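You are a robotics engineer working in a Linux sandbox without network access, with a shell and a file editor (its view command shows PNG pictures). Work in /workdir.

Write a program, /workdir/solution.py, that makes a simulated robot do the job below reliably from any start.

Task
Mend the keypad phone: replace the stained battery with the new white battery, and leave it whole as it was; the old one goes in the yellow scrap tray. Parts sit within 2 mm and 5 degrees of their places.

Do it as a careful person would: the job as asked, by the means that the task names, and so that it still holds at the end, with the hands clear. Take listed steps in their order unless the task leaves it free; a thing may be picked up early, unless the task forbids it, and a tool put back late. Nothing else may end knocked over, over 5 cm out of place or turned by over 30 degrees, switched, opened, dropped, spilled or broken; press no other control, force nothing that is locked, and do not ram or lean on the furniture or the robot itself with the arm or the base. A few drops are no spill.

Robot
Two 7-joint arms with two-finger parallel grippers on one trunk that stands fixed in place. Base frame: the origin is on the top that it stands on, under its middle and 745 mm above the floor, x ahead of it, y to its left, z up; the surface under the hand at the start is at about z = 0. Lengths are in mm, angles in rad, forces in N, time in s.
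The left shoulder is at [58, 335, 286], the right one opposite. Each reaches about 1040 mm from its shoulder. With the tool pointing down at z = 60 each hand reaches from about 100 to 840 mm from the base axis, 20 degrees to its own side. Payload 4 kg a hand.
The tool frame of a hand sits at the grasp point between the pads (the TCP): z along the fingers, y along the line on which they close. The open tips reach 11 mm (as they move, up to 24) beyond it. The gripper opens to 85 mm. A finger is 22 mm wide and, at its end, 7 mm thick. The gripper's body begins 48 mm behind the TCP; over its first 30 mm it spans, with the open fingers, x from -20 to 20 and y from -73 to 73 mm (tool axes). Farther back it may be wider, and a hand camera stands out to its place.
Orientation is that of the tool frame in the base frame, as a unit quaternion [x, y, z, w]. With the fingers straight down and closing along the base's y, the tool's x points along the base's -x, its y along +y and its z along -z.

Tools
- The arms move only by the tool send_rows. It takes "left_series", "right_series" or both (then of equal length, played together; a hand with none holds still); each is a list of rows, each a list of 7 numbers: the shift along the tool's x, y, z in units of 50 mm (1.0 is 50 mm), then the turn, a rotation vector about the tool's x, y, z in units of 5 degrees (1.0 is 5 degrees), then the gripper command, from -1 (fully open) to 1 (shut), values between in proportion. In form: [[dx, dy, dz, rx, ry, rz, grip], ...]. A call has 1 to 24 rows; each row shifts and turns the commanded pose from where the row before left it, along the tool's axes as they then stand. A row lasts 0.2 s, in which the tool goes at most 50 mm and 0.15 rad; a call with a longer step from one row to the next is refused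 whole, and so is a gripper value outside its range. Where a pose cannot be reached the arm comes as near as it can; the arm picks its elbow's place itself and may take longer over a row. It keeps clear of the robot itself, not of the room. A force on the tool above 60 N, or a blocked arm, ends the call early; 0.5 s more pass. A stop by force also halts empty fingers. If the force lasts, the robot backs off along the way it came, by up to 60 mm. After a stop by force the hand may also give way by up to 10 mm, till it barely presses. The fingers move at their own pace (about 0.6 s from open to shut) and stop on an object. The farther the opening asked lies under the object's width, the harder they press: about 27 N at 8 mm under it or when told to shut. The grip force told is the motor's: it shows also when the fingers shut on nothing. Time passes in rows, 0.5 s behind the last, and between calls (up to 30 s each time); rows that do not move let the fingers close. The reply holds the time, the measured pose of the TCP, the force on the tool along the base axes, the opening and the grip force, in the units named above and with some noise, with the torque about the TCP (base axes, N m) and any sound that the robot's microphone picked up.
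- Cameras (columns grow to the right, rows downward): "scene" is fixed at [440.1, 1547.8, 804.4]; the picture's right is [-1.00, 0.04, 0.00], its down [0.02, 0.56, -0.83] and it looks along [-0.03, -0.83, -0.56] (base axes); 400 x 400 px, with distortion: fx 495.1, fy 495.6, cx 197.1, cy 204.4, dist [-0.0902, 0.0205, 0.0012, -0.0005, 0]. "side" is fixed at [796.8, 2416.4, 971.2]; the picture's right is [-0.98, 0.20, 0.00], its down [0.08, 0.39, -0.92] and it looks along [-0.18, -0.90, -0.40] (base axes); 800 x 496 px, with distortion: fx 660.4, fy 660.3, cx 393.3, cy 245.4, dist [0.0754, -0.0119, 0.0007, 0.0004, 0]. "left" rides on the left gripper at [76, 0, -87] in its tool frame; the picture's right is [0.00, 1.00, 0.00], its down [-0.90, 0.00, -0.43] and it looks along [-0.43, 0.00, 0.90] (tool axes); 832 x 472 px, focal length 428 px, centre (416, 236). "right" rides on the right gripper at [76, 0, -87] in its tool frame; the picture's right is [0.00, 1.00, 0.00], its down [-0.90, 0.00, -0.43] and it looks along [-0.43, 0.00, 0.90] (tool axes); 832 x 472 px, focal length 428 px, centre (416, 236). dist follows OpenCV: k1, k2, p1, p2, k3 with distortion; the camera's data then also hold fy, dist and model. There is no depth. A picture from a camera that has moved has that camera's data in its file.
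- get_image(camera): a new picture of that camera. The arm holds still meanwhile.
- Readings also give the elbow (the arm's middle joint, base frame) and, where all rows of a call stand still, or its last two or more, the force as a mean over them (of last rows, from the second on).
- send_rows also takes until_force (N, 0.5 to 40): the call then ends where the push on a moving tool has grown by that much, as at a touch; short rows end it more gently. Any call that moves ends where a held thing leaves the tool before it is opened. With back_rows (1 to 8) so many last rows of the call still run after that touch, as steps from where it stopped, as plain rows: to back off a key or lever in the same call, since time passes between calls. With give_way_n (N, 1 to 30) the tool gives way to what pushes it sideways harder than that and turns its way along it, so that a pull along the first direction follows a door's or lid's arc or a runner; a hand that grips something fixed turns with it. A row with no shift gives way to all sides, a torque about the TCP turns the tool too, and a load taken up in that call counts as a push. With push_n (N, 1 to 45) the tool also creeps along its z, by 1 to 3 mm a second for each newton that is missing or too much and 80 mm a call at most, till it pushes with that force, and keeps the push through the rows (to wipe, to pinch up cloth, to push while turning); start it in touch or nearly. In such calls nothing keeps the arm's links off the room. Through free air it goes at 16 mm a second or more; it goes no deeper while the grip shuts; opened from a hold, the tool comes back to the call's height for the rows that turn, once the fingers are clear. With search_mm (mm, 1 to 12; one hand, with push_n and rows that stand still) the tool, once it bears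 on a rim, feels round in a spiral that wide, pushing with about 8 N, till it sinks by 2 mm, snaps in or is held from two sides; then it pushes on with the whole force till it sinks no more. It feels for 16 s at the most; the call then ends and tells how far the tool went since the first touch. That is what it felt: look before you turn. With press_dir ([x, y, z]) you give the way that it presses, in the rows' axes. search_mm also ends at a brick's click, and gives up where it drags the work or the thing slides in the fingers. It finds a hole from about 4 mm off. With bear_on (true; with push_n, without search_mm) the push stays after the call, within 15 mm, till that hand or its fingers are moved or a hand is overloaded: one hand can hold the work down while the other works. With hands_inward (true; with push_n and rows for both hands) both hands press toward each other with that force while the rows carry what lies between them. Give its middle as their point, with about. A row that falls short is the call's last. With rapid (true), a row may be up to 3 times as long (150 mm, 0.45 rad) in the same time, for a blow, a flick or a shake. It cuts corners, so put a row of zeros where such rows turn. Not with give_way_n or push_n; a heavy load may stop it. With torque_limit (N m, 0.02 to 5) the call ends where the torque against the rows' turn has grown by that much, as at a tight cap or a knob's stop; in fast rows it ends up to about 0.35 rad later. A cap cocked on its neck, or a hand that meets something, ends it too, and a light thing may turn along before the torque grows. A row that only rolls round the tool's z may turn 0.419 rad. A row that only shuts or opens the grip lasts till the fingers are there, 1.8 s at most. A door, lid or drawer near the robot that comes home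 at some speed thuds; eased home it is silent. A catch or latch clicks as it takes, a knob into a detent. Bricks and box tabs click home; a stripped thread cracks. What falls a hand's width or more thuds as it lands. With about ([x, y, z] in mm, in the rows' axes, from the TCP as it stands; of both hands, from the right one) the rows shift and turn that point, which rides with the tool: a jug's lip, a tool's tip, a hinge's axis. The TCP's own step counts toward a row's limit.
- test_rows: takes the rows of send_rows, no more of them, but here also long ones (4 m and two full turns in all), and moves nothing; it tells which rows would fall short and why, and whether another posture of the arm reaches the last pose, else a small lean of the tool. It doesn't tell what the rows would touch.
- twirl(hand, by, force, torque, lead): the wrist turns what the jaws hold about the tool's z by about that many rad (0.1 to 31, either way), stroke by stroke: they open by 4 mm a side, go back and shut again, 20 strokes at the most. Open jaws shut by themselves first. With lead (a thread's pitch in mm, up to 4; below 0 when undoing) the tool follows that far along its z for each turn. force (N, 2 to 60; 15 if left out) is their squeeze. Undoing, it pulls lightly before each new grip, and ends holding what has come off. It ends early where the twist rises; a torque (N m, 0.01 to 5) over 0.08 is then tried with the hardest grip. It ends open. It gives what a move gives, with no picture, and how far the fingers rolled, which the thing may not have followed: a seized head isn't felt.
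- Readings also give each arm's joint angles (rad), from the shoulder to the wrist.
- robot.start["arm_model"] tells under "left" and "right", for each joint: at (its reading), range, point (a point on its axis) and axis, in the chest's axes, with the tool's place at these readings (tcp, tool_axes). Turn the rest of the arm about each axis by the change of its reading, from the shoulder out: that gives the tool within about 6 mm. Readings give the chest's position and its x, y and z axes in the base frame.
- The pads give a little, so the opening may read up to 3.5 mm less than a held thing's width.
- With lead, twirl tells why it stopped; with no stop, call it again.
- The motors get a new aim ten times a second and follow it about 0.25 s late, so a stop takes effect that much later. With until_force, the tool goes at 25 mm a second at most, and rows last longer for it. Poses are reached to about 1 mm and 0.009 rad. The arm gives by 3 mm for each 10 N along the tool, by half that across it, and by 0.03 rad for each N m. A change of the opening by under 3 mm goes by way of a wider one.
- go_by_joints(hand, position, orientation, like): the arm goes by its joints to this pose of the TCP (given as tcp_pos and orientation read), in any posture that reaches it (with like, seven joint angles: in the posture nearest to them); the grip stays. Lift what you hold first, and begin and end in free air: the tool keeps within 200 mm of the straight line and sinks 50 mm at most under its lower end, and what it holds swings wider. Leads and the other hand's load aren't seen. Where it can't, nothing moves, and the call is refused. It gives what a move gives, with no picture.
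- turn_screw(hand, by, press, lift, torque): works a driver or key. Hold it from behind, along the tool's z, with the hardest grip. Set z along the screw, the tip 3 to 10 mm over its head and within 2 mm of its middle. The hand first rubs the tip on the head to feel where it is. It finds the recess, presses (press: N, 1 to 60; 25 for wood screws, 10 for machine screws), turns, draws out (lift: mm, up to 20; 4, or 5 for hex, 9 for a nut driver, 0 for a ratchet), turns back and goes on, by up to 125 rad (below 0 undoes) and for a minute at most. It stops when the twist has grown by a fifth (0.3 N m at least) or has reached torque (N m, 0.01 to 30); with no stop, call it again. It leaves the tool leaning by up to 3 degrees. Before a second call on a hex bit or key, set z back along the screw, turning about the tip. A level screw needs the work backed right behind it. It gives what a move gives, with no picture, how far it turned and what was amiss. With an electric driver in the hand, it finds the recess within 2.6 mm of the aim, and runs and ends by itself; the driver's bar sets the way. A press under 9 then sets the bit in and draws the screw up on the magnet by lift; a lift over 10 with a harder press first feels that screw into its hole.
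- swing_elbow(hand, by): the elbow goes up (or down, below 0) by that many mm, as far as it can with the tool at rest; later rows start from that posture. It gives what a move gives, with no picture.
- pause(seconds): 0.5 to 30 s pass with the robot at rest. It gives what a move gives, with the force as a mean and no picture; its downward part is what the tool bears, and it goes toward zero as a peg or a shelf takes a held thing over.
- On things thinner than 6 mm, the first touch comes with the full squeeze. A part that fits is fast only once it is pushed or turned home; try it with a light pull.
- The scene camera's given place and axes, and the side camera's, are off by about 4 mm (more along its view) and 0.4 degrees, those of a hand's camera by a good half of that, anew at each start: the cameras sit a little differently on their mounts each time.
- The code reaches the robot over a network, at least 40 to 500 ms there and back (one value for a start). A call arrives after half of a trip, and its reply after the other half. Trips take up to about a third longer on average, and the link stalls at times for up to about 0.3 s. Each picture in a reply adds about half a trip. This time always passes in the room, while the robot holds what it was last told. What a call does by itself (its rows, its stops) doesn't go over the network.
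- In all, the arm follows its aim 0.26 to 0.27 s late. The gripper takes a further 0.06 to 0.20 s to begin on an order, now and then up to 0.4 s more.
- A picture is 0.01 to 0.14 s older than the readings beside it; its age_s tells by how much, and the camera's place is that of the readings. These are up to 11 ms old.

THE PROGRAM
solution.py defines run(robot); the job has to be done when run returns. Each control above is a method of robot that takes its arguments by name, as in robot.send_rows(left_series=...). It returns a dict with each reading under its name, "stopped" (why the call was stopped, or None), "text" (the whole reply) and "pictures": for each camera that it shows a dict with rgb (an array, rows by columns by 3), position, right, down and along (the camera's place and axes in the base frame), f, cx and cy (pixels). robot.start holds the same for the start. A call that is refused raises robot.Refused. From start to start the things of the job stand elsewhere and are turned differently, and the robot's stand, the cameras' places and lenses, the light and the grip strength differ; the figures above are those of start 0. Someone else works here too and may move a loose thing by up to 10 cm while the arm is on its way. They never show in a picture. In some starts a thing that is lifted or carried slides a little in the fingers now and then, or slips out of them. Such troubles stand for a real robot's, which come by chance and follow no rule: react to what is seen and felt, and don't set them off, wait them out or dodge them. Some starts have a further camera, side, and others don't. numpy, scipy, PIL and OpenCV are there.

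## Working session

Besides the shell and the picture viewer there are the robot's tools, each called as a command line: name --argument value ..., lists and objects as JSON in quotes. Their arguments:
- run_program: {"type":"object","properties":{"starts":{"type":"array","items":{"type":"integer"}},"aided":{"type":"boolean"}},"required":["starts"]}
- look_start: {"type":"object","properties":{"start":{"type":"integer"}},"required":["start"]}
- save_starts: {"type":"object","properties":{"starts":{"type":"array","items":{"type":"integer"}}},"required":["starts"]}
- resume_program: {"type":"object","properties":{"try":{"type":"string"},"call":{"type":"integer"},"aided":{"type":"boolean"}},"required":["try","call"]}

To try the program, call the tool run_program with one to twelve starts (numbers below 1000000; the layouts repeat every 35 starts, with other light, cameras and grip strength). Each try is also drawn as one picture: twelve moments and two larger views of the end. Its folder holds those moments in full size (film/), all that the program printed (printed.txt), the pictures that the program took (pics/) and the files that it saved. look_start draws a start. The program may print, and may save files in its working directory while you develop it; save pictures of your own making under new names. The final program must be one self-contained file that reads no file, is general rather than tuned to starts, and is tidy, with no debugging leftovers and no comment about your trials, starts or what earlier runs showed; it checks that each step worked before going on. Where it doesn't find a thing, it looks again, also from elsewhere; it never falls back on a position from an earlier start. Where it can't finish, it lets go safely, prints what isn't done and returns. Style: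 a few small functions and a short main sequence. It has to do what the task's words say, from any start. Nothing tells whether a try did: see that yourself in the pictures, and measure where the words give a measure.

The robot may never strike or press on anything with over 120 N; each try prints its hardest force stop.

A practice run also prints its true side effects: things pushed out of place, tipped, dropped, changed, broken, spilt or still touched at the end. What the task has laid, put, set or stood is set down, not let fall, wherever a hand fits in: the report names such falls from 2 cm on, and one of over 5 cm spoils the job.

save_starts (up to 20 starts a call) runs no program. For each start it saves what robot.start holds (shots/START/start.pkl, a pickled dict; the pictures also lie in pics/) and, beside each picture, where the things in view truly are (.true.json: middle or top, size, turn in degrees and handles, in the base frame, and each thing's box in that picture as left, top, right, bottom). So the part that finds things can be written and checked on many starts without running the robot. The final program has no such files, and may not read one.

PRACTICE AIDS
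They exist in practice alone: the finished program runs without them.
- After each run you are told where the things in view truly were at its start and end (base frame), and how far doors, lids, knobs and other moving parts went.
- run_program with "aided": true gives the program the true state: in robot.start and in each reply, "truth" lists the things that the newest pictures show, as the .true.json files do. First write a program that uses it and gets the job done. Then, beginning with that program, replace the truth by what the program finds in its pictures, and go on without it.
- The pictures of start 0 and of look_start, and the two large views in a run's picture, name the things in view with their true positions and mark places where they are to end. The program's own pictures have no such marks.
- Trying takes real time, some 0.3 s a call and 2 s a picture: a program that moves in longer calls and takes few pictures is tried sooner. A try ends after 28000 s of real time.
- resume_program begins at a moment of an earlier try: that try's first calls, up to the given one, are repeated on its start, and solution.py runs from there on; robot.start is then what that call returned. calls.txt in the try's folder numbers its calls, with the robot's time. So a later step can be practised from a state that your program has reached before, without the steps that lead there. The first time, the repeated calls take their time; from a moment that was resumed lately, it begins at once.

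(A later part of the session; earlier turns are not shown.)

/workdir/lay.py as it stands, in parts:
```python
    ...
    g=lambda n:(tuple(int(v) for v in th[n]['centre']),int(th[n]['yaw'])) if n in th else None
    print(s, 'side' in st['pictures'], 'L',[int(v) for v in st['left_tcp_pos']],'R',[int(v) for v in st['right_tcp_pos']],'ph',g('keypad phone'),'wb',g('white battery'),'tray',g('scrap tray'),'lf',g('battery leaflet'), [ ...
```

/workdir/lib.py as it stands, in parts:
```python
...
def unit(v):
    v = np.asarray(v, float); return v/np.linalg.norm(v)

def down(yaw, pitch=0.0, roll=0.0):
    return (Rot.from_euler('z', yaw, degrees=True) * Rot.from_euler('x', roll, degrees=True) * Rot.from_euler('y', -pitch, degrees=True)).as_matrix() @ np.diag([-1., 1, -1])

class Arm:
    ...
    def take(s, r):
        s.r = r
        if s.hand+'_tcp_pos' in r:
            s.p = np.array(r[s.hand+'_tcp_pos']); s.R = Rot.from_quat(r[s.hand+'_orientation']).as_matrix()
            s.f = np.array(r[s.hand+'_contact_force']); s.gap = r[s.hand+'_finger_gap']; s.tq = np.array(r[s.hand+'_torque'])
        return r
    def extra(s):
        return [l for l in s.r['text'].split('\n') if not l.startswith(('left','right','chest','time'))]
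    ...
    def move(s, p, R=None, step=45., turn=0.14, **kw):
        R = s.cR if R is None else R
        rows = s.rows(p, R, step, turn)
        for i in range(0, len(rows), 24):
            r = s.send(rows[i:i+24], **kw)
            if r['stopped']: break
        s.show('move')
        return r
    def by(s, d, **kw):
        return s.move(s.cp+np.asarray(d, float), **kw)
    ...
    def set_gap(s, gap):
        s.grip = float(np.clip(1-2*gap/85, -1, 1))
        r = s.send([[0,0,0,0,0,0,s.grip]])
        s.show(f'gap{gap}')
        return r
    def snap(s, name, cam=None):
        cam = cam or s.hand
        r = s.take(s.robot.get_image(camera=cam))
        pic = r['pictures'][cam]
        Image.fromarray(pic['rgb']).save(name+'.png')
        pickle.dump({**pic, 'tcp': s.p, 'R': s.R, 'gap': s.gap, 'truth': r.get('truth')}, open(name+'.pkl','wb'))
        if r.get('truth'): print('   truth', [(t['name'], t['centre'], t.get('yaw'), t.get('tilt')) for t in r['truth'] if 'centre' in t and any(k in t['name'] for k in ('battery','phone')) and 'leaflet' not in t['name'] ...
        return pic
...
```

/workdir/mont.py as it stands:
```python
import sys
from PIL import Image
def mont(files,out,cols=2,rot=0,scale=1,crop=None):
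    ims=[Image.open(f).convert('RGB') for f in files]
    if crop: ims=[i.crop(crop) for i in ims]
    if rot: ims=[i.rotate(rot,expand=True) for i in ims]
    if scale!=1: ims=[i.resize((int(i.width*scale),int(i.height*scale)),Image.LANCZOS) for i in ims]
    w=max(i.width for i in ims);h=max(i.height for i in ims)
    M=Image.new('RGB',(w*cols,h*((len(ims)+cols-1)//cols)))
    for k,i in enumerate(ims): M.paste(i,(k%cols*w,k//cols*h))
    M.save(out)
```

View /workdir/runs/008_start0/c0.png

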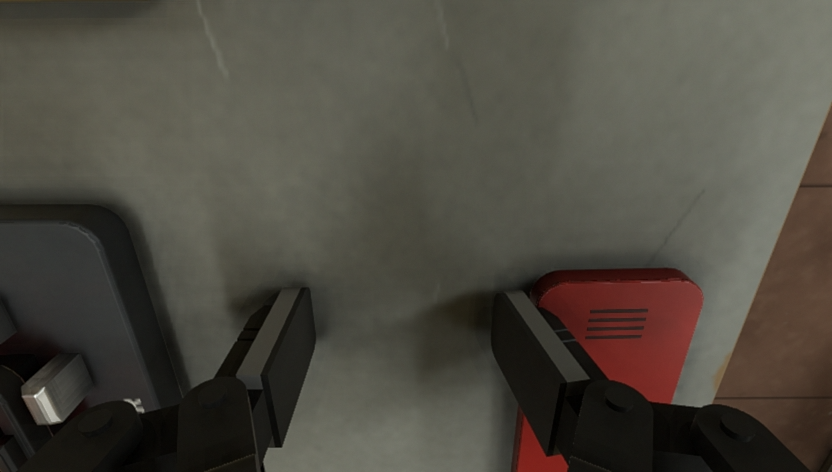

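```bash
cd /workdir; cat > e6.py <<'E'
def run(robot):
    a = Arm(robot, 'left')
    R = down(45)
    C = np.array([463,520,0.]); U = unit([1,1,0]); V = unit([-1,1,0]); Z = np.array([0,0,1.])
    P = lambda u,v,z: C+u*U+v*V+z*Z
    L = lambda: np.array([(a.p-C)@U, (a.p-C)@V, a.p[2]])
    a.cp, a.cR = np.array([344,569,95.]), R
    a.grip = 1-2*60/85
    def cover():
        a.snap('tmp'); t=[t for t in a.r['truth'] if t['name']=='red battery cover'][0]; return np.array(t['centre']), t['yaw']+180
    for z in (100, 70, 50, 40):
        c,y = cover()
        a.move([c[0],c[1],z], down(y), step=10)
    c,y = cover()
    a.move([c[0],c[1],23.5], down(y), step=3); a.snap('c0')
    a.set_gap(36); a.snap('c1')
    a.by([0,0,50], step=15)
    a.move(P(0,0,75), R, step=20); a.snap('c2')
    for du,dv in [(3,0),(2,0),(1,0),(-3,0),(-2,0),(-1,0),(0,3),(0,-3),(0,2),(0,-2),(0,1),(0,-1),(0,0)]:
        a.move(P(du,dv,64), step=3); l0=L()
        a.move(P(du,dv,50), step=1, until_force=2.5)
        print('RES', du,dv, l0, L(), a.f@U, a.f@V, a.f[2], [e for e in a.extra() if 'stopped' not in e])
        a.snap(f'ins_{du}_{dv}')
    for i in range(8):
        a.by([0,0,-0.7]); print('RES', L(), a.f, a.extra())
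    a.by([0,0,4])
    a.set_gap(60)
    a.move(P(0,0,100)); a.snap('c3')
E
cat lib.py e6.py > solution.py
```

```text
(no output)
```

resume_program --try "008_start0" --call 107 --aided true

```text
start 0: the program ran to its end; ended at 264 s after 67 calls; force stops 0; side effects: none; picture: runs/009_start0/film.png
truly, at the start (base frame, mm): white battery middle [460.0, 722.0, 16.0], turned -108.0 degrees; keypad phone middle [463.0, 520.0, 30.0], turned -135.0 degrees; red battery cover middle [463.0, 520.0, 35.0], turned -135.0 degrees; yellow scrap tray top [325.0, 396.0, 4.0], turned -135.0 degrees; iron phone holder middle [463.0, 520.0, 15.0], turned -135.0 degrees; battery rest middle [460.0, 722.0, 7.0], turned -108.0 degrees; scrap tray middle [325.0, 396.0, 14.0], turned -135.0 degrees; battery leaflet middle [657.0, 329.0, 133.0], turned -132.0 degrees
truly, at the end (base frame, mm): white battery middle [457.0, 513.0, 34.0], turned -135.0 degrees; keypad phone middle [463.0, 520.0, 30.0], turned -135.0 degrees; red battery cover middle [463.0, 520.0, 35.0], turned -135.0 degrees; stained battery middle [326.0, 396.0, 7.0], turned -135.0 degrees; yellow scrap tray top [325.0, 396.0, 4.0], turned -135.0 degrees; iron phone holder middle [463.0, 520.0, 15.0], turned -135.0 degrees; scrap tray middle [325.0, 396.0, 14.0], turned -135.0 degrees; battery rest middle [460.0, 722.0, 7.0], turned -108.0 degrees; battery leaflet middle [657.0, 329.0, 133.0], turned -132.0 degrees; small yellow plug middle [771.0, 769.0, 4.0], turned -135.0 degrees; yellow lead middle [700.0, 877.0, 2.0]; purple phone middle [880.0, 668.0, 40.0], turned -135.0 degrees
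0, 0), ('stained battery', [326.0, 396.0, 7.0], -135.0, 0), ('iron phone holder', [463.0, 520.0, 15.0], -135.0, 0), ('battery rest', [460.0, 722.0, 7.0], -108.0, 0), ('purple phone', [880.0, 668.0, 40.0], -135.0, 0)]
move t 252.3 cmd [463.  520.   53.1] err [-0.7 -0.9  0.2] rot [ 0.19 -0.17 -0.03] f [0.3 3.  1. ] tq [-0.09  0.1   0.02] gap 46.1 24.6 ['heard: snap']
RES [-1.13 -0.14 53.3 ] [0.3 3.  1. ] ['heard: snap']
move t 253.3 cmd [463.  520.   52.4] err [-0.5 -0.4  0.6] rot [ 0.19 -0.17 -0.03] f [1.  4.  0.5] tq [-0.06  0.07 -0.02] gap 46.1 24.6 []
RES [-0.64  0.07 53.  ] [1.  4.  0.5] []
move t 254.3 cmd [463.  520.   51.7] err [-0.5 -0.4  1.2] rot [ 0.19 -0.17  0.08] f [0.1 2.5 1.6] tq [-0.09  0.1  -0.02] gap 46.1 24.9 []
RES [-0.64  0.07 52.9 ] [0.1 2.5 1.6] []
move t 255.3 cmd [463. 520.  51.] err [-0.5 -0.4  1.9] rot [ 0.19 -0.17  0.08] f [-0.2  0.5  2.3] tq [-0.03  0.05  0.04] gap 46.1 24.7 []
RES [-0.64  0.07 52.9 ] [-0.2  0.5  2.3] []
move t 256.3 cmd [463.  520.   50.3] err [-0.5 -0.4  2.6] rot [ 0.15 -0.06 -0.03] f [-2.6  0.3  5.4] tq [-0.02  0.08 -0.02] gap 46.1 25.3 []
RES [-0.64  0.07 52.9 ] [-2.6  0.3  5.4] []
move t 257.4 cmd [463.  520.   49.6] err [-0.5 -0.4  3.3] rot [ 0.15 -0.06  0.08] f [-1.4  0.   7.4] tq [-0.08  0.07  0.05] gap 46.1 25.0 []
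RES [-0.64  0.07 52.9 ] [-1.4  0.   7.4] []
move t 258.4 cmd [463.  520.   48.9] err [-0.5 -0.4  4. ] rot [ 0.3  -0.12  0.08] f [-1.3  0.   9. ] tq [-0.06  0.13  0.  ] gap 46.1 25.1 []
RES [-0.64  0.07 52.9 ] [-1.3  0.   9. ] []
move t 259.4 cmd [463.  520.   48.2] err [-0.5 -0.4  4.7] rot [ 0.3  -0.12  0.08] f [-3.2  0.  11.6] tq [-0.06  0.13  0.02] gap 46.1 24.4 []
RES [-0.64  0.07 52.9 ] [-3.2  0.  11.6] []
move t 260.4 cmd [463.  520.   52.2] err [-0.5 -0.4  0.7] rot [ 0.15 -0.06 -0.03] f [-0.5  2.9  2. ] tq [-0.08  0.06  0.01] gap 46.1 25.5 []
gap60 t 261.9 cmd [463.  520.   52.2] err [-0.8 -1.2  0.2] rot [ 0.15 -0.06 -0.03] f [ 0.2 -0.1  0.5] tq [-0.01 -0.01  0.01] gap 60.3 0.1 []
move t 263.1 cmd [463. 520. 100.] err [-1.7 -0.7  0.5] rot [ 0.34 -0.23  0.08] f [ 0.2 -0.1 -0.2] tq [ 0.03 -0.01 -0.01] gap 60.3 0.0 []
   truth [('white battery', [457.0, 513.0, 34.0], -135.0, 0), ('keypad phone', [463.0, 520.0, 30.0], -135.0, 0), ('red battery cover', [463.0, 520.0, 35.0], -135.0, 0), ('stained battery', [326.0, 396.0, 7.0], -135.0, 0), ('iron phone holder', [463.0, 520.0, 15.0], -135.0, 0), ('battery rest', [460.0, 722.0, 7.0], -108.0, 0), ('purple phone', [880.0, 668.0, 40.0], -135.0, 0)]
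```

```bash
cd /workdir; d=$(ls -d runs/* | tail -1); head -16 $d/printed.txt | sed "s/.*red battery cover/   cover/" | cut -c1-170;  grep  'RES' $d/printed.txt | cut -c1-160 ; python3 -c "
from mont import *
d='$d/'
mont([d+f'{c}.png' for c in ['c1','c2','ins_3_0','ins_0_3','ins_0_0','c3']],'v3.png',3,0,1,(166,0,666,472))
"
```

```text
   cover', [344.0, 570.0, 4.0], -135.0, 0), ('stained battery', [326.0, 396.0, 7.0], -135.0, 0), ('iron phone holder', [463.0, 520.0, 15.0], -135.0, 0), ('battery rest', 
move t 169.0 cmd [344. 570. 100.] err [-0.2  0.3  1.7] rot [ 0.26 -0.02  0.23] f [0.8 0.8 0.4] tq [-0.02  0.01  0.02] gap 60.3 0.0 []
   cover', [344.0, 570.0, 4.0], -135.0, 0), ('stained battery', [326.0, 396.0, 7.0], -135.0, 0), ('iron phone holder', [463.0, 520.0, 15.0], -135.0, 0), ('battery rest', 
move t 171.1 cmd [344. 570.  70.] err [-0.9  0.8 -0.9] rot [ 0.26 -0.02  0.23] f [-0.6  0.2  0.4] tq [0.   0.01 0.01] gap 60.3 0.0 []
   cover', [331.0, 635.0, 4.0], -134.0, 0), ('stained battery', [326.0, 396.0, 7.0], -135.0, 0), ('iron phone holder', [463.0, 520.0, 15.0], -135.0, 0), ('battery rest', 
move t 173.9 cmd [331. 635.  50.] err [-1.  -0.9 -0.6] rot [0.21 0.09 0.2 ] f [0.5 1.1 0.1] tq [-0.02  0.01 -0.01] gap 60.3 0.1 []
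   cover', [331.0, 637.0, 4.0], -134.0, 0), ('stained battery', [326.0, 396.0, 7.0], -135.0, 0), ('battery rest', [460.0, 722.0, 7.0], -108.0, 0), ('iron phone holder', [
move t 175.8 cmd [331. 637.  40.] err [-0.3 -0.7 -1.3] rot [0.21 0.09 0.2 ] f [0.8 0.5 0.9] tq [0.   0.01 0.01] gap 60.3 0.1 []
   cover', [331.0, 637.0, 4.0], -134.0, 0), ('stained battery', [326.0, 396.0, 7.0], -135.0, 0), ('battery rest', [460.0, 722.0, 7.0], -108.0, 0), ('iron phone holder', [
move t 178.5 cmd [331.  637.   23.5] err [-0.5 -0.4 -3.4] rot [0.21 0.09 0.2 ] f [ 1.  -0.3  0.3] tq [0.01 0.01 0.01] gap 60.3 0.1 []
   cover', [331.0, 637.0, 4.0], -134.0, 0), ('stained battery', [326.0, 396.0, 7.0], -135.0, 0), ('battery rest', [460.0, 722.0, 7.0], -108.0, 0), ('iron phone holder', [
gap36 t 180.7 cmd [331.  637.   23.5] err [-0.7 -0.  -1.7] rot [0.11 0.04 0.2 ] f [-1.5  0.4  2.7] tq [0.03 0.02 0.05] gap 46.1 24.2 []
   cover', [331.0, 637.0, 4.0], -134.0, 0), ('stained battery', [326.0, 396.0, 7.0], -135.0, 0), ('battery rest', [460.0, 722.0, 7.0], -108.0, 0), ('iron phone holder', [
move t 182.8 cmd [331.  637.   73.5] err [-1.2 -1.5 -1.5] rot [ 0.26 -0.02  0.2 ] f [ 0.   0.3 -0.4] tq [ 0.04 -0.02  0.01] gap 46.1 24.6 []
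move t 185.6 cmd [463. 520.  75.] err [-0.8 -2.7 -1.7] rot [ 0.19 -0.17  0.08] f [ 0.2 -0.3  0.7] tq [-0.01 -0.01 -0.01] gap 46.1 24.6 []
   cover', [463.0, 518.0, 55.0], -135.0, 0), ('stained battery', [326.0, 396.0, 7.0], -135.0, 0), ('iron phone holder', [463.0, 520.0, 15.0], -135.0, 0), ('battery rest',
RES 3 0 [-0.07 -0.35 60.6 ] [ 0.64 -0.07 58.2 ] -0.7071067811865475 -0.565685424949238 1.6 []
RES 2 0 [-1.2   1.34 64.1 ] [-0.28  0.57 55.2 ] -1.2020815280171306 -1.7677669529663687 -1.3 []
RES 1 0 [ 0.85  0.57 65.  ] [-0.49 -0.07 52.8 ] -0.5656854249492378 -2.1213203435596424 -4.5 ['heard: snap']
RES -3 0 [-4.6  -0.78 65.5 ] [-3.82 -1.13 57.9 ] -0.21213203435596423 -0.49497474683058323 1.9 []
RES -2 0 [-4.38  0.42 64.  ] [-4.03 -0.49 57.8 ] -0.21213203435596423 -0.49497474683058323 0.6 []
RES -1 0 [-2.4   0.14 64.5 ] [-2.55  0.14 57.5 ] -1.2020815280171306 -0.6363961030678927 1.6 []
RES 0 3 [-0.49  3.04 64.9 ] [-1.7   2.12 57.5 ] 0.0 -1.414213562373095 0.0 []
RES 0 -3 [-1.41 -3.68 63.6 ] [-2.12 -3.11 58.1 ] -0.282842712474619 0.282842712474619 0.4 []
RES 0 2 [-1.98  0.99 63.8 ] [-1.63  1.63 56.9 ] 0.565685424949238 -0.7071067811865475 0.1 []
RES 0 -2 [-0.57 -2.4  64.2 ] [-1.13 -1.7  56.8 ] 0.49497474683058323 -0.21213203435596423 0.2 []
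RES 0 1 [-1.91  1.63 63.2 ] [-0.71  0.14 53.  ] 0.9192388155425117 -0.21213203435596428 -2.5 ['heard: snap']
RES 0 -1 [-0.71 -0.57 65.2 ] [-1.41 -0.42 55.5 ] 1.5556349186104044 0.7071067811865476 -1.1 []
RES 0 0 [-1.56  0.28 64.8 ] [-1.13 -0.28 53.8 ] 0.21213203435596426 0.07071067811865475 -0.2 []
RES [-1.13 -0.14 53.3 ] [0.3 3.  1. ] ['heard: snap']
RES [-0.64  0.07 53.  ] [1.  4.  0.5] []
RES [-0.64  0.07 52.9 ] [0.1 2.5 1.6] []
RES [-0.64  0.07 52.9 ] [-0.2  0.5  2.3] []
RES [-0.64  0.07 52.9 ] [-2.6  0.3  5.4] []
RES [-0.64  0.07 52.9 ] [-1.4  0.   7.4] []
RES [-0.64  0.07 52.9 ] [-1.3  0.   9. ] []
RES [-0.64  0.07 52.9 ] [-3.2  0.  11.6] []
```

View /workdir/v3.png

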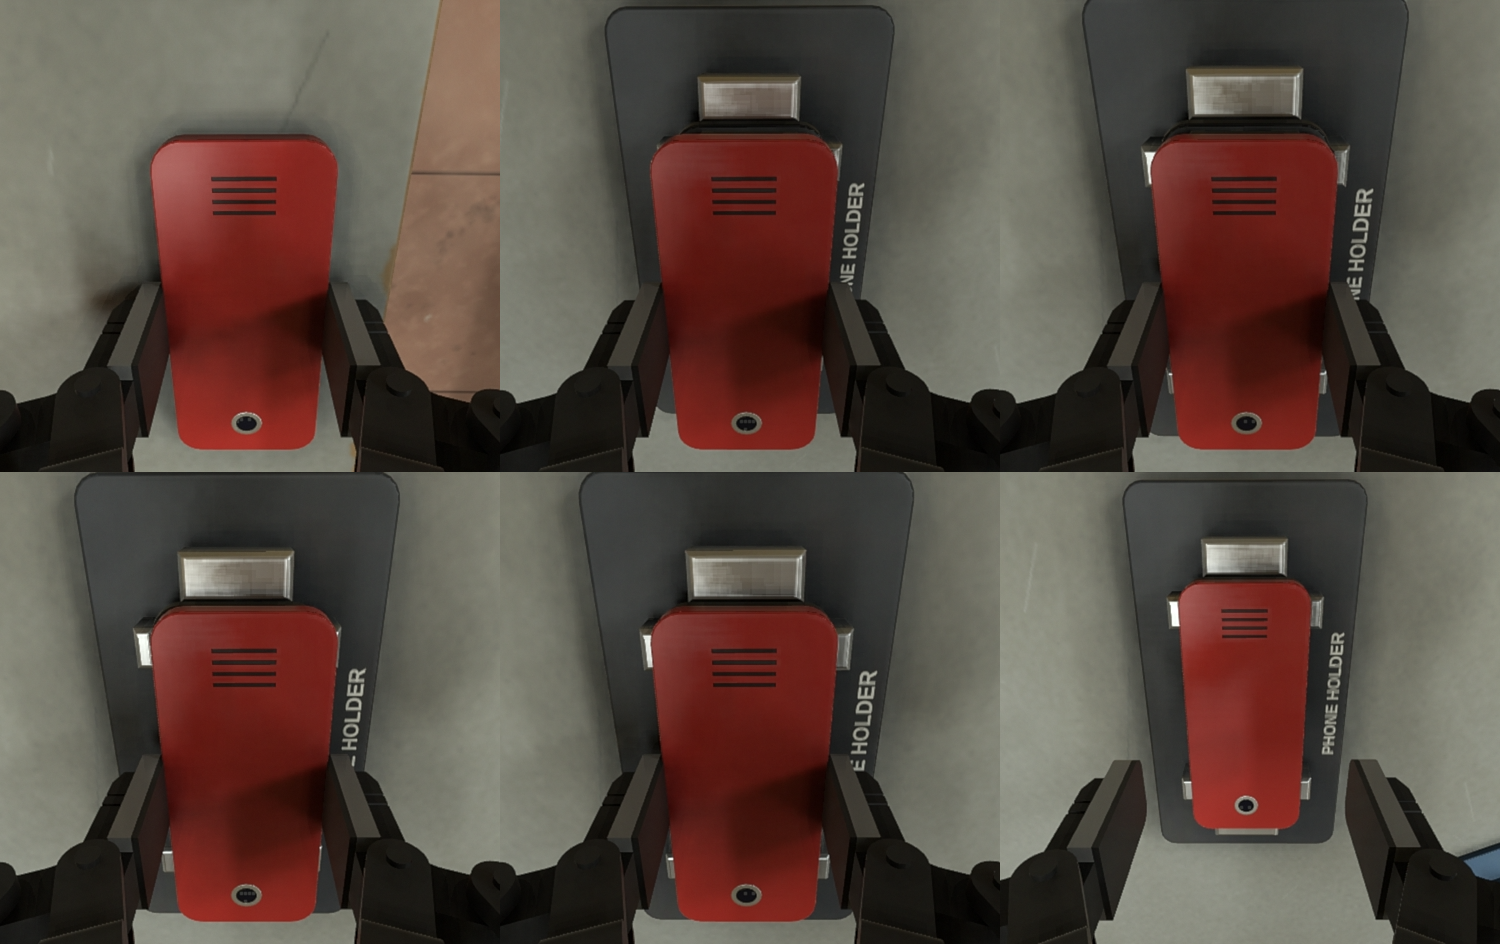

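```bash
cd /workdir; python3 -c "
from PIL import Image
M=Image.new('RGB',(1600,1000))
L=[('runs/004_start0/ph_e.png',(190,130,350,230)),('runs/004_start0/ph_b.png',(300,100,460,200)),('runs/004_start0/wb_a.png',(410,220,570,340)),('runs/008_start0/w2.png',(335,290,495,390))]
for k,(f,b) in enumerate(L):
    M.paste(Image.open(f).crop(b).resize((800,5*(b[3]-b[1])),Image.BICUBIC),(k%2*800,k//2*500))
M.save('v1.png')
import pickle
M=Image.new('RGB',(1664,1180))
for s in range(20):
    st=pickle.load(open(f'shots/{s}/start.pkl','rb'))
    h='right' if s in(1,6) else 'left'
    M.paste(Image.fromarray(st['pictures'][h]['rgb']).resize((416,236)),(s%4*416,s//4*236))
M.save('v2.png')
"
```

```text
(no output)
```

View /workdir/v1.png

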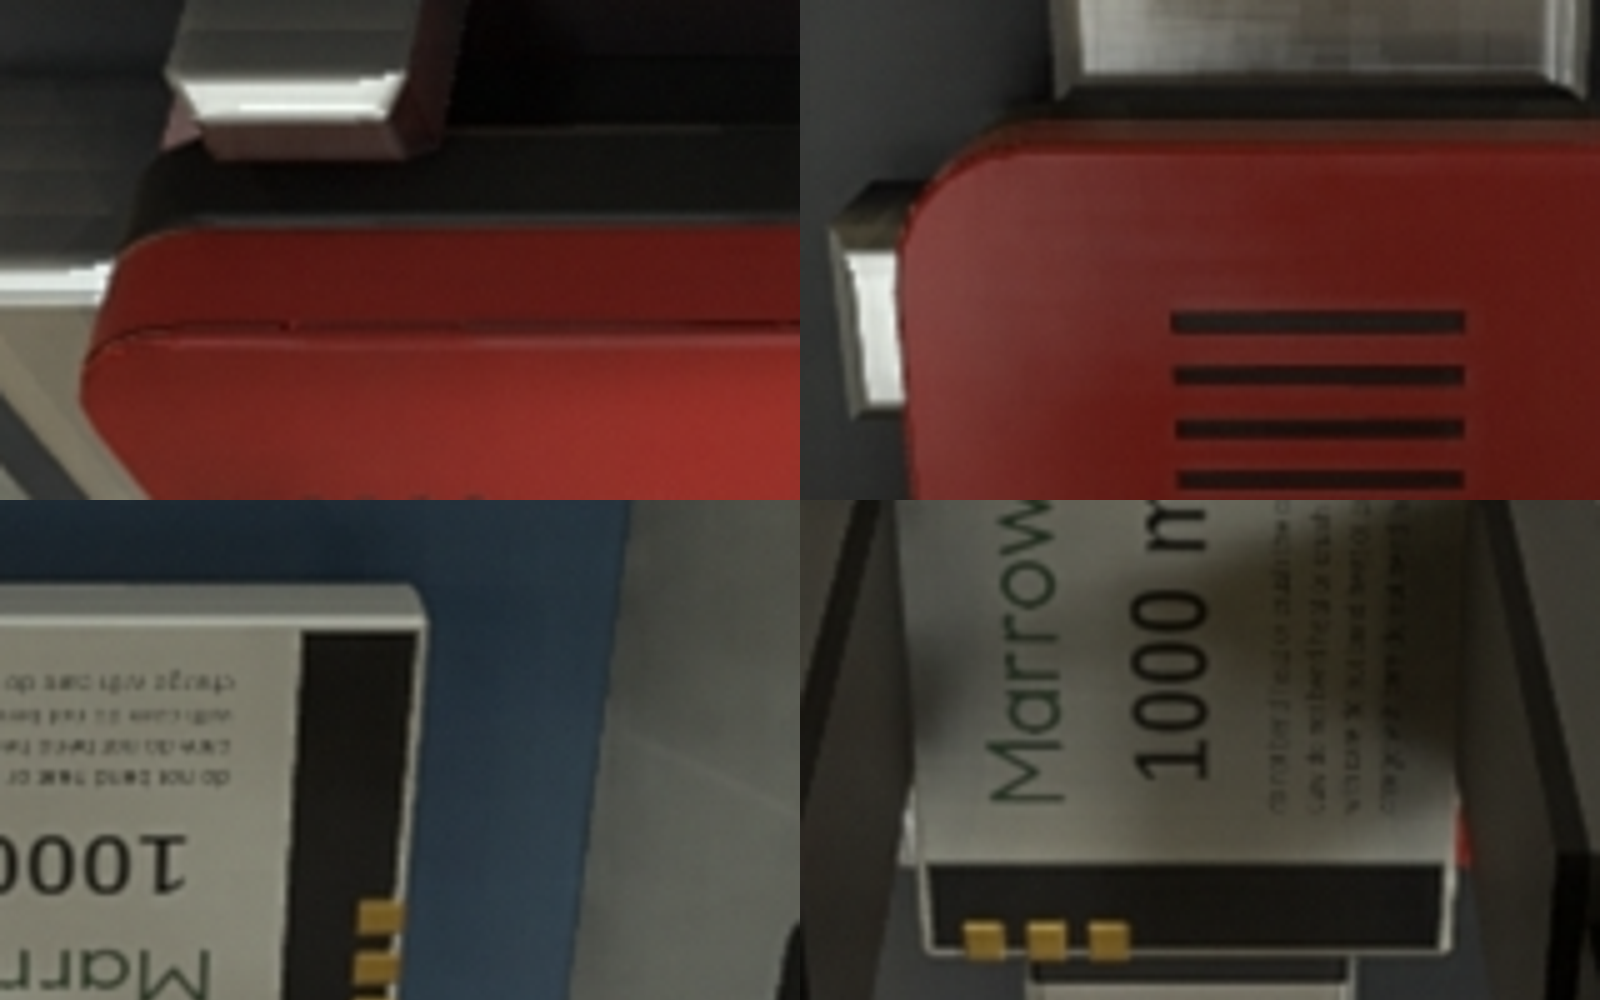

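View /workdir/v2.png

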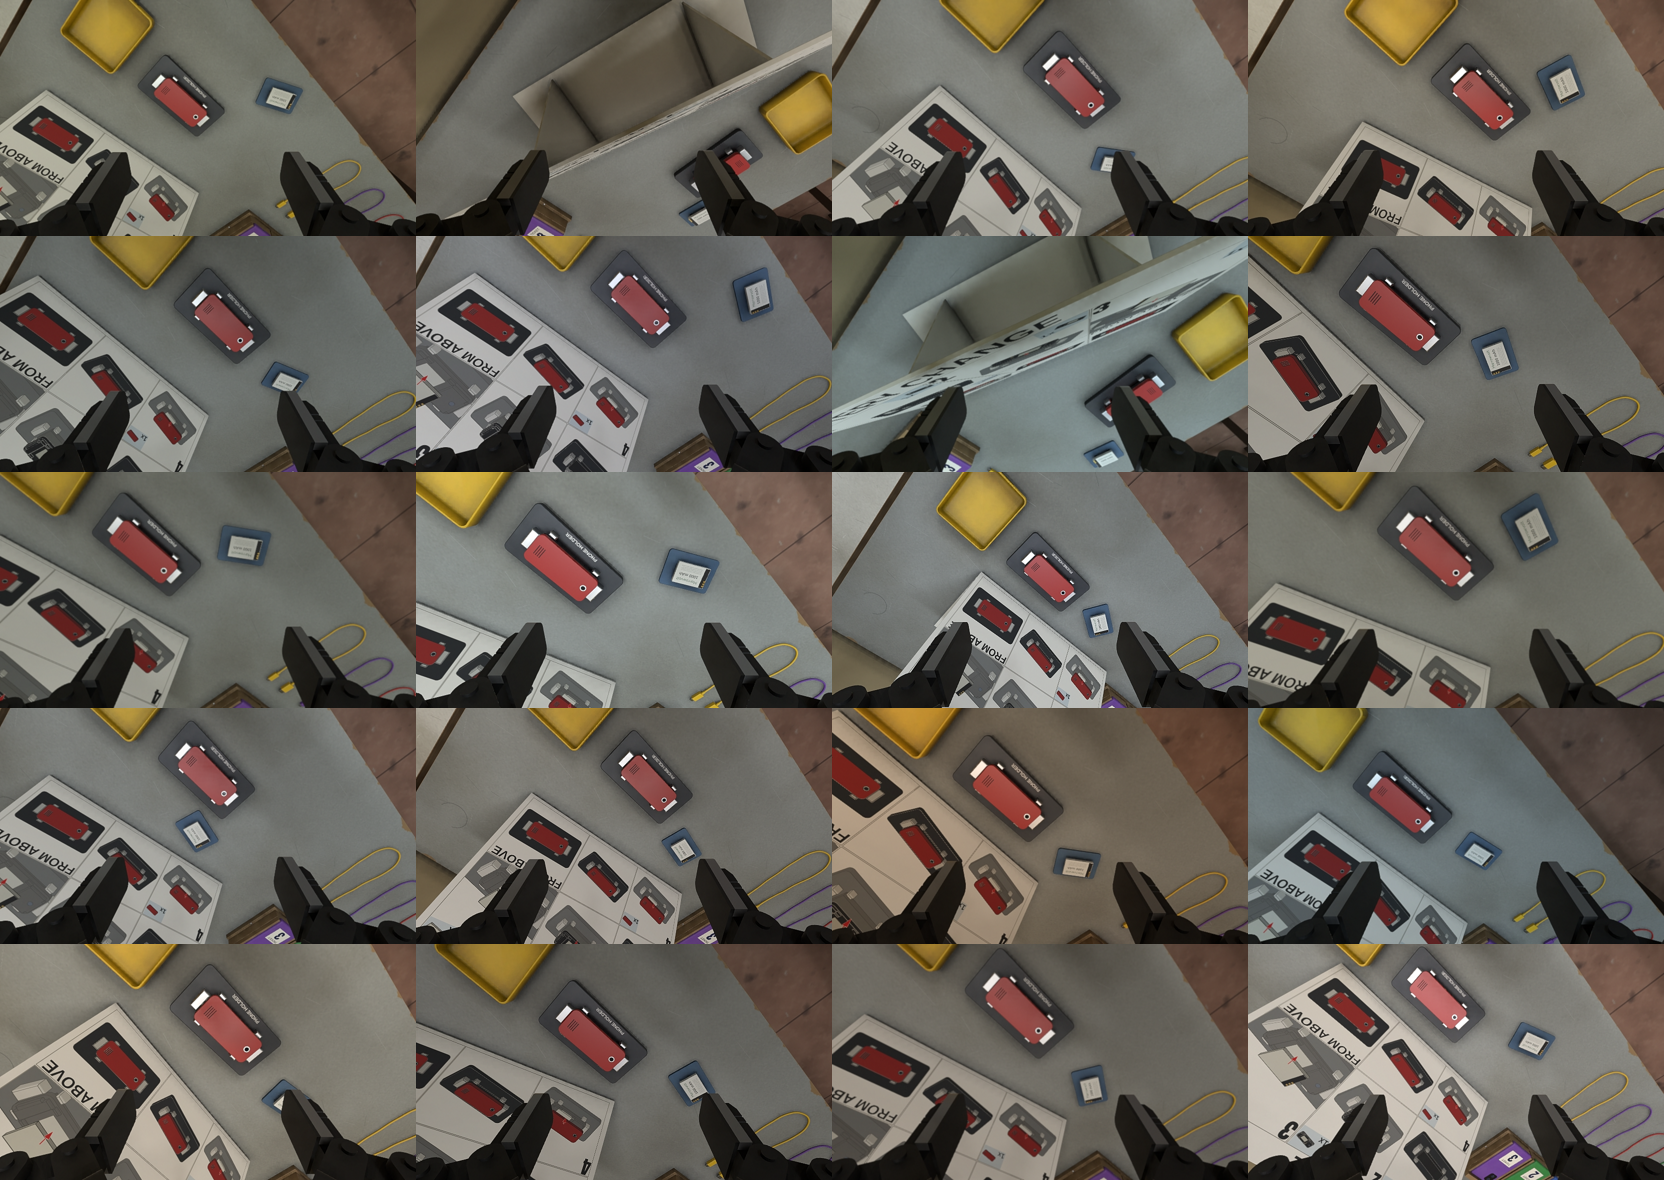

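```bash
mkdir -p /workdir/src; cd /workdir; cat > src/a_vision.py <<'E'
"""Change the keypad phone's battery: cover off, old battery into the tray, new battery in, cover on.

Lengths are in mm, angles in rad, poses are 4 x 4 matrices in the base frame. A thing's pose has its
origin in the middle of its top face, z up and x toward its marked end (the lens, the contacts).
"""
from collections import namedtuple

import cv2
import numpy as np
from scipy.optimize import least_squares
from scipy.spatial.transform import Rotation

# tint: the mix of red, green and blue in which the thing is brighter than its surroundings
# band: the length of the black band at a battery's contacts; lens: place and radius of the lens ring
Thing = namedtuple("Thing", "name length width height corner tint band lens", defaults=(0, None))
COVER = Thing("cover", 106, 46, 7, 9, (1, -1, 0), lens=(40, 4))
HOLDER = Thing("holder", 170, 90, 10, 8, (-.33, -.33, -.33))
TRAY = Thing("tray", 110, 130, 28, 10, (0, 1, -1))
NEW = Thing("white battery", 52, 34, 6, 1, (.4, .3, .3), band=7)
OLD = Thing("stained battery", 52, 34, 6, 1, (.5, .5, -1), band=7)
SCRAP = Thing("battery in the tray", 52, 34, 6, 1, (-.5, -.5, 1))

# Which of a pose's x, y, z, roll, pitch and yaw a fit may change.
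FLAT, LEVEL, HELD, LOOSE = [0, 1, 5], [0, 1, 2, 5], [0, 1, 2, 4, 5], [0, 1, 2, 3, 4, 5]


# ---------------------------------------------------------------- geometry

def motion(x=0., y=0., z=0., roll=0., pitch=0., yaw=0.):
    pose = np.eye(4)
    pose[:3, :3] = Rotation.from_rotvec([roll, pitch, yaw]).as_matrix()
    pose[:3, 3] = x, y, z
    return pose


def between(a, b):
    """Shift and rotation vector that lead from pose a to pose b, in a's axes."""
    step = np.linalg.inv(a) @ b
    return np.r_[step[:3, 3], Rotation.from_matrix(step[:3, :3]).as_rotvec()]


def carry(pose, points):
    return points @ pose[:3, :3].T + pose[:3, 3]


def yaw_of(pose):
    return np.arctan2(pose[1, 0], pose[0, 0])


def tip_reach(gap):
    """How far the fingertips stand beyond the TCP; they swing outward as they shut."""
    return np.interp(gap, [0, 34, 46, 60, 85], [24.2, 23.1, 21.6, 19., 10.8])


def tool_pose(reply, hand):
    turn = Rotation.from_quat(reply[hand + "_orientation"]).as_rotvec()
    return motion(*reply[hand + "_tcp_pos"], *turn)


# ---------------------------------------------------------------- seeing

class View:
    """One picture, white-balanced and free of distortion, with the place of its camera."""

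    def __init__(self, reply, camera, mount=np.eye(4)):
        picture = reply["pictures"][camera]
        self.lens = np.array([[picture["f"], 0, picture["cx"]],
                              [0, picture.get("fy", picture["f"]), picture["cy"]], [0, 0, 1.]])
        rgb = np.array(picture["rgb"], np.float32)
        if "dist" in picture:
            rgb = cv2.undistort(rgb, self.lens, np.array(picture["dist"], float))
        some = rgb[::4, ::4].reshape(-1, 3) + 1
        grey = some[(some.min(1) > .55 * some.max(1)) & (some.mean(1) > np.median(some))]
        self.rgb = cv2.GaussianBlur(rgb, (0, 0), .7) * (128 / np.median(grey, 0))
        self.camera = np.eye(4)
        self.camera[:3] = np.transpose([picture[key] for key in ("right", "down", "along", "position")])
        self.camera = self.camera @ mount
        if camera in ("left", "right"):
            self.tool, self.gap = tool_pose(reply, camera), reply[camera + "_finger_gap"]

    def project(self, points, mount=np.eye(4)):
        rays = carry(np.linalg.inv(self.camera @ mount), points) @ self.lens.T
        return rays[:, :2] / rays[:, 2:]

    def shows(self, points):
        """Which points lie in a hand camera's picture and not behind the fingers."""
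        eye, ends = np.split(carry(np.linalg.inv(self.tool), np.vstack([self.camera[:3, 3], points])), [1])
        x, y, z = (eye + np.linspace(.1, 1, 60)[:, None, None] * (ends - eye)).T
        hidden = ((abs(x) < 13) & (abs(y) > self.gap / 2 - .5) & (z < tip_reach(self.gap) + 1)).any(1)
        pixels = self.project(points)
        return ~hidden & (pixels > 3).all(1) & (pixels < np.array(self.rgb.shape[1::-1]) - 4).all(1)

    def plan(self, image, frame, radius, step):
        """The image seen from above, as it falls on the frame's xy plane; columns are x, rows y."""
        grid = np.array([[step, 0, -radius], [0, step, -radius], [0, 0, 0], [0, 0, 1.]])
        warp = self.lens @ (np.linalg.inv(self.camera) @ frame @ grid)[:3]
        cells = np.arange(int(2 * radius / step) + 1)
        plan = cv2.warpPerspective(image, warp, (len(cells),) * 2, flags=cv2.WARP_INVERSE_MAP | cv2.INTER_LINEAR)
        plan[np.add.outer(warp[2, 1] * cells, warp[2, 0] * cells) + warp[2, 2] < 1] = 0
        return plan


def outline(thing):
    """Points round the thing's tinted face, their outward normals and the depth of the wall below each."""
    back, front = -thing.length / 2, thing.length / 2 - thing.band
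    radius, side = thing.corner, thing.width / 2 - thing.corner
    centres = np.array([[front - radius, side], [back + radius, side], [back + radius, -side], [front - radius, -side]])
    marks = []
    for i in range(4):
        marks += [(*centres[i], (i + t) * np.pi / 2) for t in np.linspace(0, 1, radius // 2 + 2)[1:-1]]
        count = int(np.linalg.norm(centres[i] - centres[(i + 1) % 4]) * 10 / thing.width ** .8)
        marks += [(*p, (i + 1) * np.pi / 2) for p in np.linspace(centres[i], centres[(i + 1) % 4], count // 2 + 2)[1:-1]]
    x, y, angle = np.transpose(marks)
    normals = np.c_[np.cos(angle), np.sin(angle), 0 * angle]
    points = np.c_[x, y, 0 * x] + radius * normals
    walls = np.where((normals[:, 0] > .9) & (thing.band > 0), 0., thing.height)
    if thing.lens:
        angle = np.linspace(0, 2 * np.pi, 20, endpoint=False)
        ring = np.c_[np.cos(angle), np.sin(angle), 0 * angle]
        points = np.vstack([points, ring * thing.lens[1] + [thing.lens[0], 0, 0]])
        normals, walls = np.vstack([normals, -ring]), np.r_[walls, 0 * angle]
    return points, normals, walls


def edges(view, thing, pose, reach):
    """Find the tint's steepest fall within reach (mm) of each visible outline point.

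    Returns the points, the pixels found for them, the directions searched and each find's
    tolerance in pixels, which is wide where a wall shows and infinite where there is no edge.
    """
    points, normals, walls = outline(thing)
    eye = carry(np.linalg.inv(pose), view.camera[None, :3, 3])
    tops = view.project(carry(pose, points))
    points[:, 2] -= walls * (((eye - points) * normals).sum(1) > 0)
    pixels = view.project(carry(pose, points))
    along = view.project(carry(pose, points + np.cross([0, 0, 1], normals))) - pixels
    scale = np.linalg.norm(along, axis=1, keepdims=True)
    across = along[:, ::-1] * [-1, 1] / scale
    span = max(3, reach * np.median(scale))
    offsets = np.arange(-span, span + .1, .25)
    samples = (pixels[:, None] + offsets[:, None] * across[:, None]).astype(np.float32)
    profile = cv2.remap(view.rgb @ np.float32(thing.tint), samples, None, cv2.INTER_CUBIC, borderMode=cv2.BORDER_REPLICATE)
    fall = cv2.GaussianBlur(-4 * np.gradient(profile, axis=1), (9, 1), 2)
    peak = np.argmax(fall * (1 - .5 * (offsets / span) ** 2), 1)
    crest = np.clip(fall - .6 * fall[np.arange(len(peak)), peak, None], 1e-9, None) * (abs(offsets - offsets[peak, None]) < 2)
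    found = pixels + (crest @ offsets / crest.sum(1))[:, None] * across
    tolerance = np.where(fall.max(1) > 2.5, 1 + abs(((tops - pixels) * across).sum(1)), np.inf)
    seen = view.shows(carry(pose, points))
    return points[seen], found[seen], across[seen], tolerance[seen]


def misses(view, pose, marks, mount=np.eye(4)):
    points, found, across, tolerance = marks
    return ((view.project(carry(pose, points), mount) - found) * across).sum(1) / tolerance


def fit(views, thing, pose, free, reaches=(8, 4, 2, 1)):
    """Lay the thing's outline on its edges; returns the pose and the share of the outline that matches."""
    for reach in reaches:
        marks = [edges(view, thing, pose, reach) for view in views]
        if min(len(mark[0]) for mark in marks) < 20:
            return pose, 0.

        def moved(change):
            return pose @ motion(*(change @ np.eye(6)[free] * [1, 1, 1, .02, .02, .02]))

        def residuals(change):
            return np.concatenate([misses(v, moved(change), m) for v, m in zip(views, marks)] + [.1 * change])

        pose = moved(least_squares(residuals, np.zeros(len(free)), loss="cauchy", f_scale=reach / 2, ftol=1e-4).x)
    return pose, min(np.mean((abs(misses(v, pose, m)) < 1) & np.isfinite(m[3])) for v, m in zip(views, marks))


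def search(views, thing, middle, radius, slack):
    """The level pose within radius of middle where two of the views look most like the thing."""
    step = thing.width / 20
    rows, columns = (2 * round(size / 2 / step) + 1 for size in (thing.width, thing.length))
    face = np.ones((rows, columns), np.float32)
    face[:, columns - round(thing.band / step):] = -.3
    template = np.pad(face, 3)
    template = (template - template.mean()) / template.std() / template.size
    images = [view.rgb @ np.float32(thing.tint) for view in views]
    best, best_score = None, -np.inf
    for yaw in np.radians(np.arange(0, 360 if thing.band else 180, 6)):
        frame, scores = motion(*middle, yaw=yaw), []
        for view, image in zip(views, images):
            plan = view.plan(image, frame, radius, step)
            variance = cv2.blur(plan ** 2, template.shape[::-1]) - cv2.blur(plan, template.shape[::-1]) ** 2
            score = cv2.filter2D(plan, -1, template) / np.sqrt(np.maximum(variance, 0) + 100)
            scores.append(.2 * score + .8 * cv2.dilate(score, np.ones((2 * round(slack / step) + 1,) * 2)))
        score = np.sort(scores, 0)[-2:].sum(0)
        if score.max() > best_score:
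            row, column = np.unravel_index(score.argmax(), score.shape)
            best, best_score = frame @ motion(column * step - radius, row * step - radius), score.max()
    search.score = best_score
    return best
E
cat > t_search.py <<'E'
import sys,time,pickle,json,glob
exec(open('src/a_vision.py').read())
np.set_printoptions(precision=2,suppress=True)
for s in range(35):
    st=pickle.load(open(f'shots/{s}/start.pkl','rb'))
    th={}
    for f in glob.glob(f'shots/{s}/pics/*.true.json'):
        for t in json.load(open(f))['things']: th[t['name']]=t
    views=[View(st,c) for c in st['pictures'] if c!='side']
    t0=time.time()
    p=search(views,COVER,(450,0,38),900,12)
    print(s, p[:2,3]-th['keypad phone']['centre'][:2], round((np.degrees(yaw_of(p))-th['keypad phone']['yaw']+90)%180-90), round(search.score,2), round(time.time()-t0,1))
E
python3 t_search.py
```

```text
0 [ 0.5  -0.77] 3 1.67 16.7
1 [0.8 3.5] -3 1.25 17.4
2 [-2.75 -0.94] 3 1.64 14.4
3 [-4.45  0.6 ] 3 1.65 14.1
4 [ 2.21 -2.31] 3 1.69 14.1
5 [2.04 0.94] 3 1.61 14.1
6 [-2.78  0.62] 3 1.29 14.1
7 [-1.21  0.77] 3 1.68 13.9
8 [2.04 0.94] 3 1.69 13.9
9 [-0.87 -5.72] 3 1.64 13.9
10 [-1.21  0.77] 3 1.6 13.9
11 [5.29 1.11] 3 1.69 13.8
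12 [-2.75 -0.94] 3 1.63 13.9
13 [4.95 7.61] 3 1.61 13.9
14 [-1.21  0.77] 3 1.71 14.0
15 [-2.58 -4.19] 3 1.62 13.9
16 [-2.06 -0.42] -3 1.59 13.9
17 [-1.89  2.83] -3 1.68 13.9
18 [2.04 0.94] 3 1.67 13.9
19 [1.36 2.66] -3 1.66 13.9
20 [ 0.5  -0.77] 3 1.67 14.0
21 [-1.89  2.83] -3 1.59 13.9
22 [ 3.75 -0.6 ] 3 1.71 13.9
23 [3.58 2.65] 3 1.67 14.1
24 [2.04 0.94] 3 1.7 14.1
25 [-3.42  4.54] -3 1.57 14.2
26 [ 0.5  -0.77] 3 1.68 14.3
27 [-2.58 -4.19] 3 1.69 14.1
28 [-4.28 -2.65] 3 1.66 14.0
29 [-0.52 -2.13] -3 1.7 14.4
30 [-1.38  4.02] 3 1.63 14.1
31 [0.33 2.48] 3 1.62 14.1
32 [-4.28 -2.65] 3 1.67 14.0
33 [0.33 2.48] 3 1.66 13.9
34 [0.33 2.48] 3 1.62 13.9
```

```bash
cd /workdir; cat > t_dims.py <<'E'
import sys,time,pickle,json,glob
exec(open('src/a_vision.py').read())
np.set_printoptions(precision=2,suppress=True,linewidth=200)
def load(f,mount=np.eye(4)):
    d=pickle.load(open(f,'rb'))
    return View({'pictures':{'left':d},'left_tcp_pos':d['tcp'],'left_orientation':Rotation.from_matrix(d['R']).as_quat(),'left_finger_gap':d['gap']},'left',mount)
def calibrate(views, things, poses):
    mount=np.eye(4)
    for reach in (8,4,2,1,1):
        marks=[[edges(v,t,p,reach) for v in views] for t,p in zip(things,poses)]
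        def un(c): return motion(*(c[:6]*[1,1,1,.01,.01,.01])), [p@motion(*d[:3],yaw=d[3]*.02) for p,d in zip(poses,c[6:].reshape(-1,4))]
        def res(c):
            m,ps=un(c)
            return np.concatenate([misses(v,p,k,m) for p,ks in zip(ps,marks) for v,k in zip(views,ks)]+[.1*c])
        r=least_squares(res,np.zeros(6+4*len(things)),loss='cauchy',f_scale=reach/2,ftol=1e-4)
        m,poses=un(r.x); mount=mount@m
        for v in views: v.camera=v.camera@m
    print('med res',np.median(abs(r.fun)))
    return mount,poses
def show(p): return np.r_[p[:3,3],np.degrees(Rotation.from_matrix(p[:3,:3]).as_euler('xyz'))]
def draw(view,thing,pose,img=None,S=2):
    if img is None: img=cv2.resize(np.clip(view.rgb,0,255).astype(np.uint8),None,fx=S,fy=S,interpolation=cv2.INTER_CUBIC)
    m=edges(view,thing,pose,1); r=misses(view,pose,m); px=view.project(carry(pose,m[0]))
    for p,f,e,t in zip(px,m[1],r,m[3]):
        cv2.circle(img,tuple(np.round((p+.5)*S-.5).astype(int).tolist()),2,(0,255,0) if abs(e)<1 and np.isfinite(t) else (255,0,255),-1)
    return img
def sides(view,thing,pose):
    pts,found,ac,tol=m=edges(view,thing,pose,1); r=-misses(view,pose,m)*np.where(np.isfinite(tol),tol,np.nan)
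    L,W=thing.length/2,thing.width/2
    g={'front':abs(pts[:,0]-(L-thing.band))<.01,'back':abs(pts[:,0]+L)<.01,'left':abs(pts[:,1]-W)<.01,'right':abs(pts[:,1]+W)<.01}
    if thing.lens:
        ring=np.hypot(pts[:,0]-thing.lens[0],pts[:,1])<6; g['ringF']=ring&(pts[:,0]>thing.lens[0]+2); g['ringB']=ring&(pts[:,0]<thing.lens[0]-2); g['ringS']=ring&(abs(pts[:,1])>2)
    g['corner']=(abs(pts[:,0])<L-.01)&(abs(pts[:,1])<W-.01)&(abs(pts[:,1])>W-thing.corner)
    return {k:round(float(np.nanmedian(r[v])),2) for k,v in g.items() if v.any()}
if __name__=='__main__':
    d='runs/004_start0/'
    views=[load(d+f'ph_{c}.pkl') for c in 'abcde']
    mount,poses=calibrate(views,[COVER,HOLDER],[motion(463,520,38,yaw=np.pi/4),motion(463,520,10,yaw=np.pi/4)])
    print(show(mount),[show(p) for p in poses])
    for v in views: print(sides(v,COVER,poses[0]),sides(v,HOLDER,poses[1]))
    ims=[draw(v,HOLDER,poses[1],draw(v,COVER,poses[0]))[:,400:1300] for v in views[1:]]
    from PIL import Image
    Image.fromarray(np.vstack([np.hstack(ims[:2]),np.hstack(ims[2:])])).save('v1.png')
    views=[load(f'runs/007_start0/{c}.pkl',mount) for c in 'abcdef']
    p,q=fit(views,OLD,motion(456,513,37,yaw=np.pi/4),LEVEL); print('old',show(p),q)
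    for v in views: print(sides(v,OLD,p), show(fit([v],OLD,p,LEVEL)[0]), show(fit([v],HOLDER,poses[1],LEVEL)[0]))
    views=[load(d+f'wb_{c}.pkl',mount) for c in 'ab']
    p,q=fit(views,NEW,motion(460,722,19,yaw=np.radians(72)),LEVEL); print('new',show(p),q)
    for v in views: print(sides(v,NEW,p), show(fit([v],NEW,p,LEVEL)[0]))
    views=[load(f'runs/007_start0/{c}.pkl',mount) for c in 'kl']
    p,q=fit(views,TRAY,motion(325,396,28,yaw=np.radians(45)),LEVEL); print('tray',show(p),q)
    for v in views: print(sides(v,TRAY,p), show(fit([v],TRAY,p,LEVEL)[0]))
E
python3 t_dims.py
```

```text
med res 0.17384776325353576
[1.51 0.11 0.67 0.14 0.03 0.1 ] [array([463.33, 520.23,  38.52,   0.  ,   0.  ,  45.01]), array([463.45, 520.25,  13.41,   0.  ,   0.  ,  45.  ])]
{'front': -0.16, 'back': -1.78, 'left': 0.08, 'right': 0.08, 'ringF': -2.22, 'ringB': -1.86, 'ringS': -2.14, 'corner': 0.53} {'front': -0.07, 'back': -0.18, 'left': -0.31, 'right': -0.12, 'corner': -0.19}
{'front': -0.35, 'back': 0.81, 'left': 0.02, 'right': -0.0, 'ringF': -2.37, 'ringB': -2.18, 'ringS': -2.39, 'corner': 0.7} {'front': -0.14, 'left': -0.32, 'right': -0.33, 'corner': -0.0}
{'front': -0.19, 'back': -0.55, 'left': 0.11, 'right': 0.22, 'ringF': -2.51, 'ringB': -1.96, 'ringS': -2.3, 'corner': 0.89} {'front': 0.16, 'back': 0.06, 'left': 0.18, 'right': -0.05, 'corner': 0.13}
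{'front': -0.19, 'back': -0.0, 'left': 0.11, 'right': -0.04, 'ringF': -2.63, 'ringB': -2.3, 'ringS': -2.52, 'corner': 0.99} {'front': 0.18, 'back': 0.28, 'left': 0.22, 'right': -0.03, 'corner': 0.18}
{'front': -0.2, 'back': -0.24, 'left': 0.05, 'right': -0.11, 'ringF': -2.36, 'ringB': -2.02, 'ringS': -2.28, 'corner': 0.44} {'front': 0.2, 'back': 0.27, 'left': 0.57, 'right': -0.67, 'corner': 0.3}
old [456.49 513.56  36.91   0.     0.    44.84] 0.7380952380952381
{'front': -1.14, 'back': -2.1, 'left': 0.34, 'right': 0.36} [455.81 512.9   37.74   0.     0.    44.93] [463.3  520.22  13.02   0.     0.    44.99]
{'front': -0.83, 'back': nan, 'left': 0.04, 'right': 0.29} [456.01 513.03  37.35   0.     0.    44.96] [463.24 520.18  13.25   0.     0.    45.  ]
{'front': 0.24, 'back': -2.18, 'left': -1.03, 'right': 0.1} [457.78 512.77  35.19   0.     0.    44.91] [463.59 520.61  13.42   0.     0.    44.98]
{'front': -0.6, 'back': -1.01, 'left': -2.87, 'right': 0.55} [457.77 512.32  36.3    0.     0.    45.03] [463.55 520.26  13.88   0.     0.    44.99]
{'front': -1.31, 'back': -0.61, 'left': 0.08, 'right': 0.69} [456.6  513.26  35.55   0.     0.    45.25] [463.15 519.98  13.05   0.     0.    45.01]
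{'front': -0.05, 'back': nan, 'left': 0.74, 'right': -0.46} [456.11 513.44  37.06   0.     0.    45.02] [463.84 521.04  13.15   0.     0.    44.94]
new [460.35 721.92  18.85   0.     0.    72.  ] 0.7857142857142857
{'front': -0.26, 'back': -2.51, 'left': -1.36, 'right': -0.01} [462.25 721.58  16.36   0.     0.    72.02]
{'front': 0.12, 'back': -2.69, 'left': -0.03, 'right': 0.01} [460.38 722.    18.8    0.     0.    72.01]
tray [325.26 396.45  27.67   0.     0.    45.01] 0.868421052631579
{'front': nan, 'back': -2.13, 'left': 0.05, 'right': 0.28, 'corner': -0.24} [325.39 396.58  27.82   0.     0.    45.04]
{'front': -0.18, 'back': -2.04, 'left': 0.04, 'right': 0.02, 'corner': 0.09} [325.18 396.4   27.67   0.     0.    45.04]/workdir/t_dims.py:34: RuntimeWarning: All-NaN slice encountered
  return {k:round(float(np.nanmedian(r[v])),2) for k,v in g.items() if v.any()}
```

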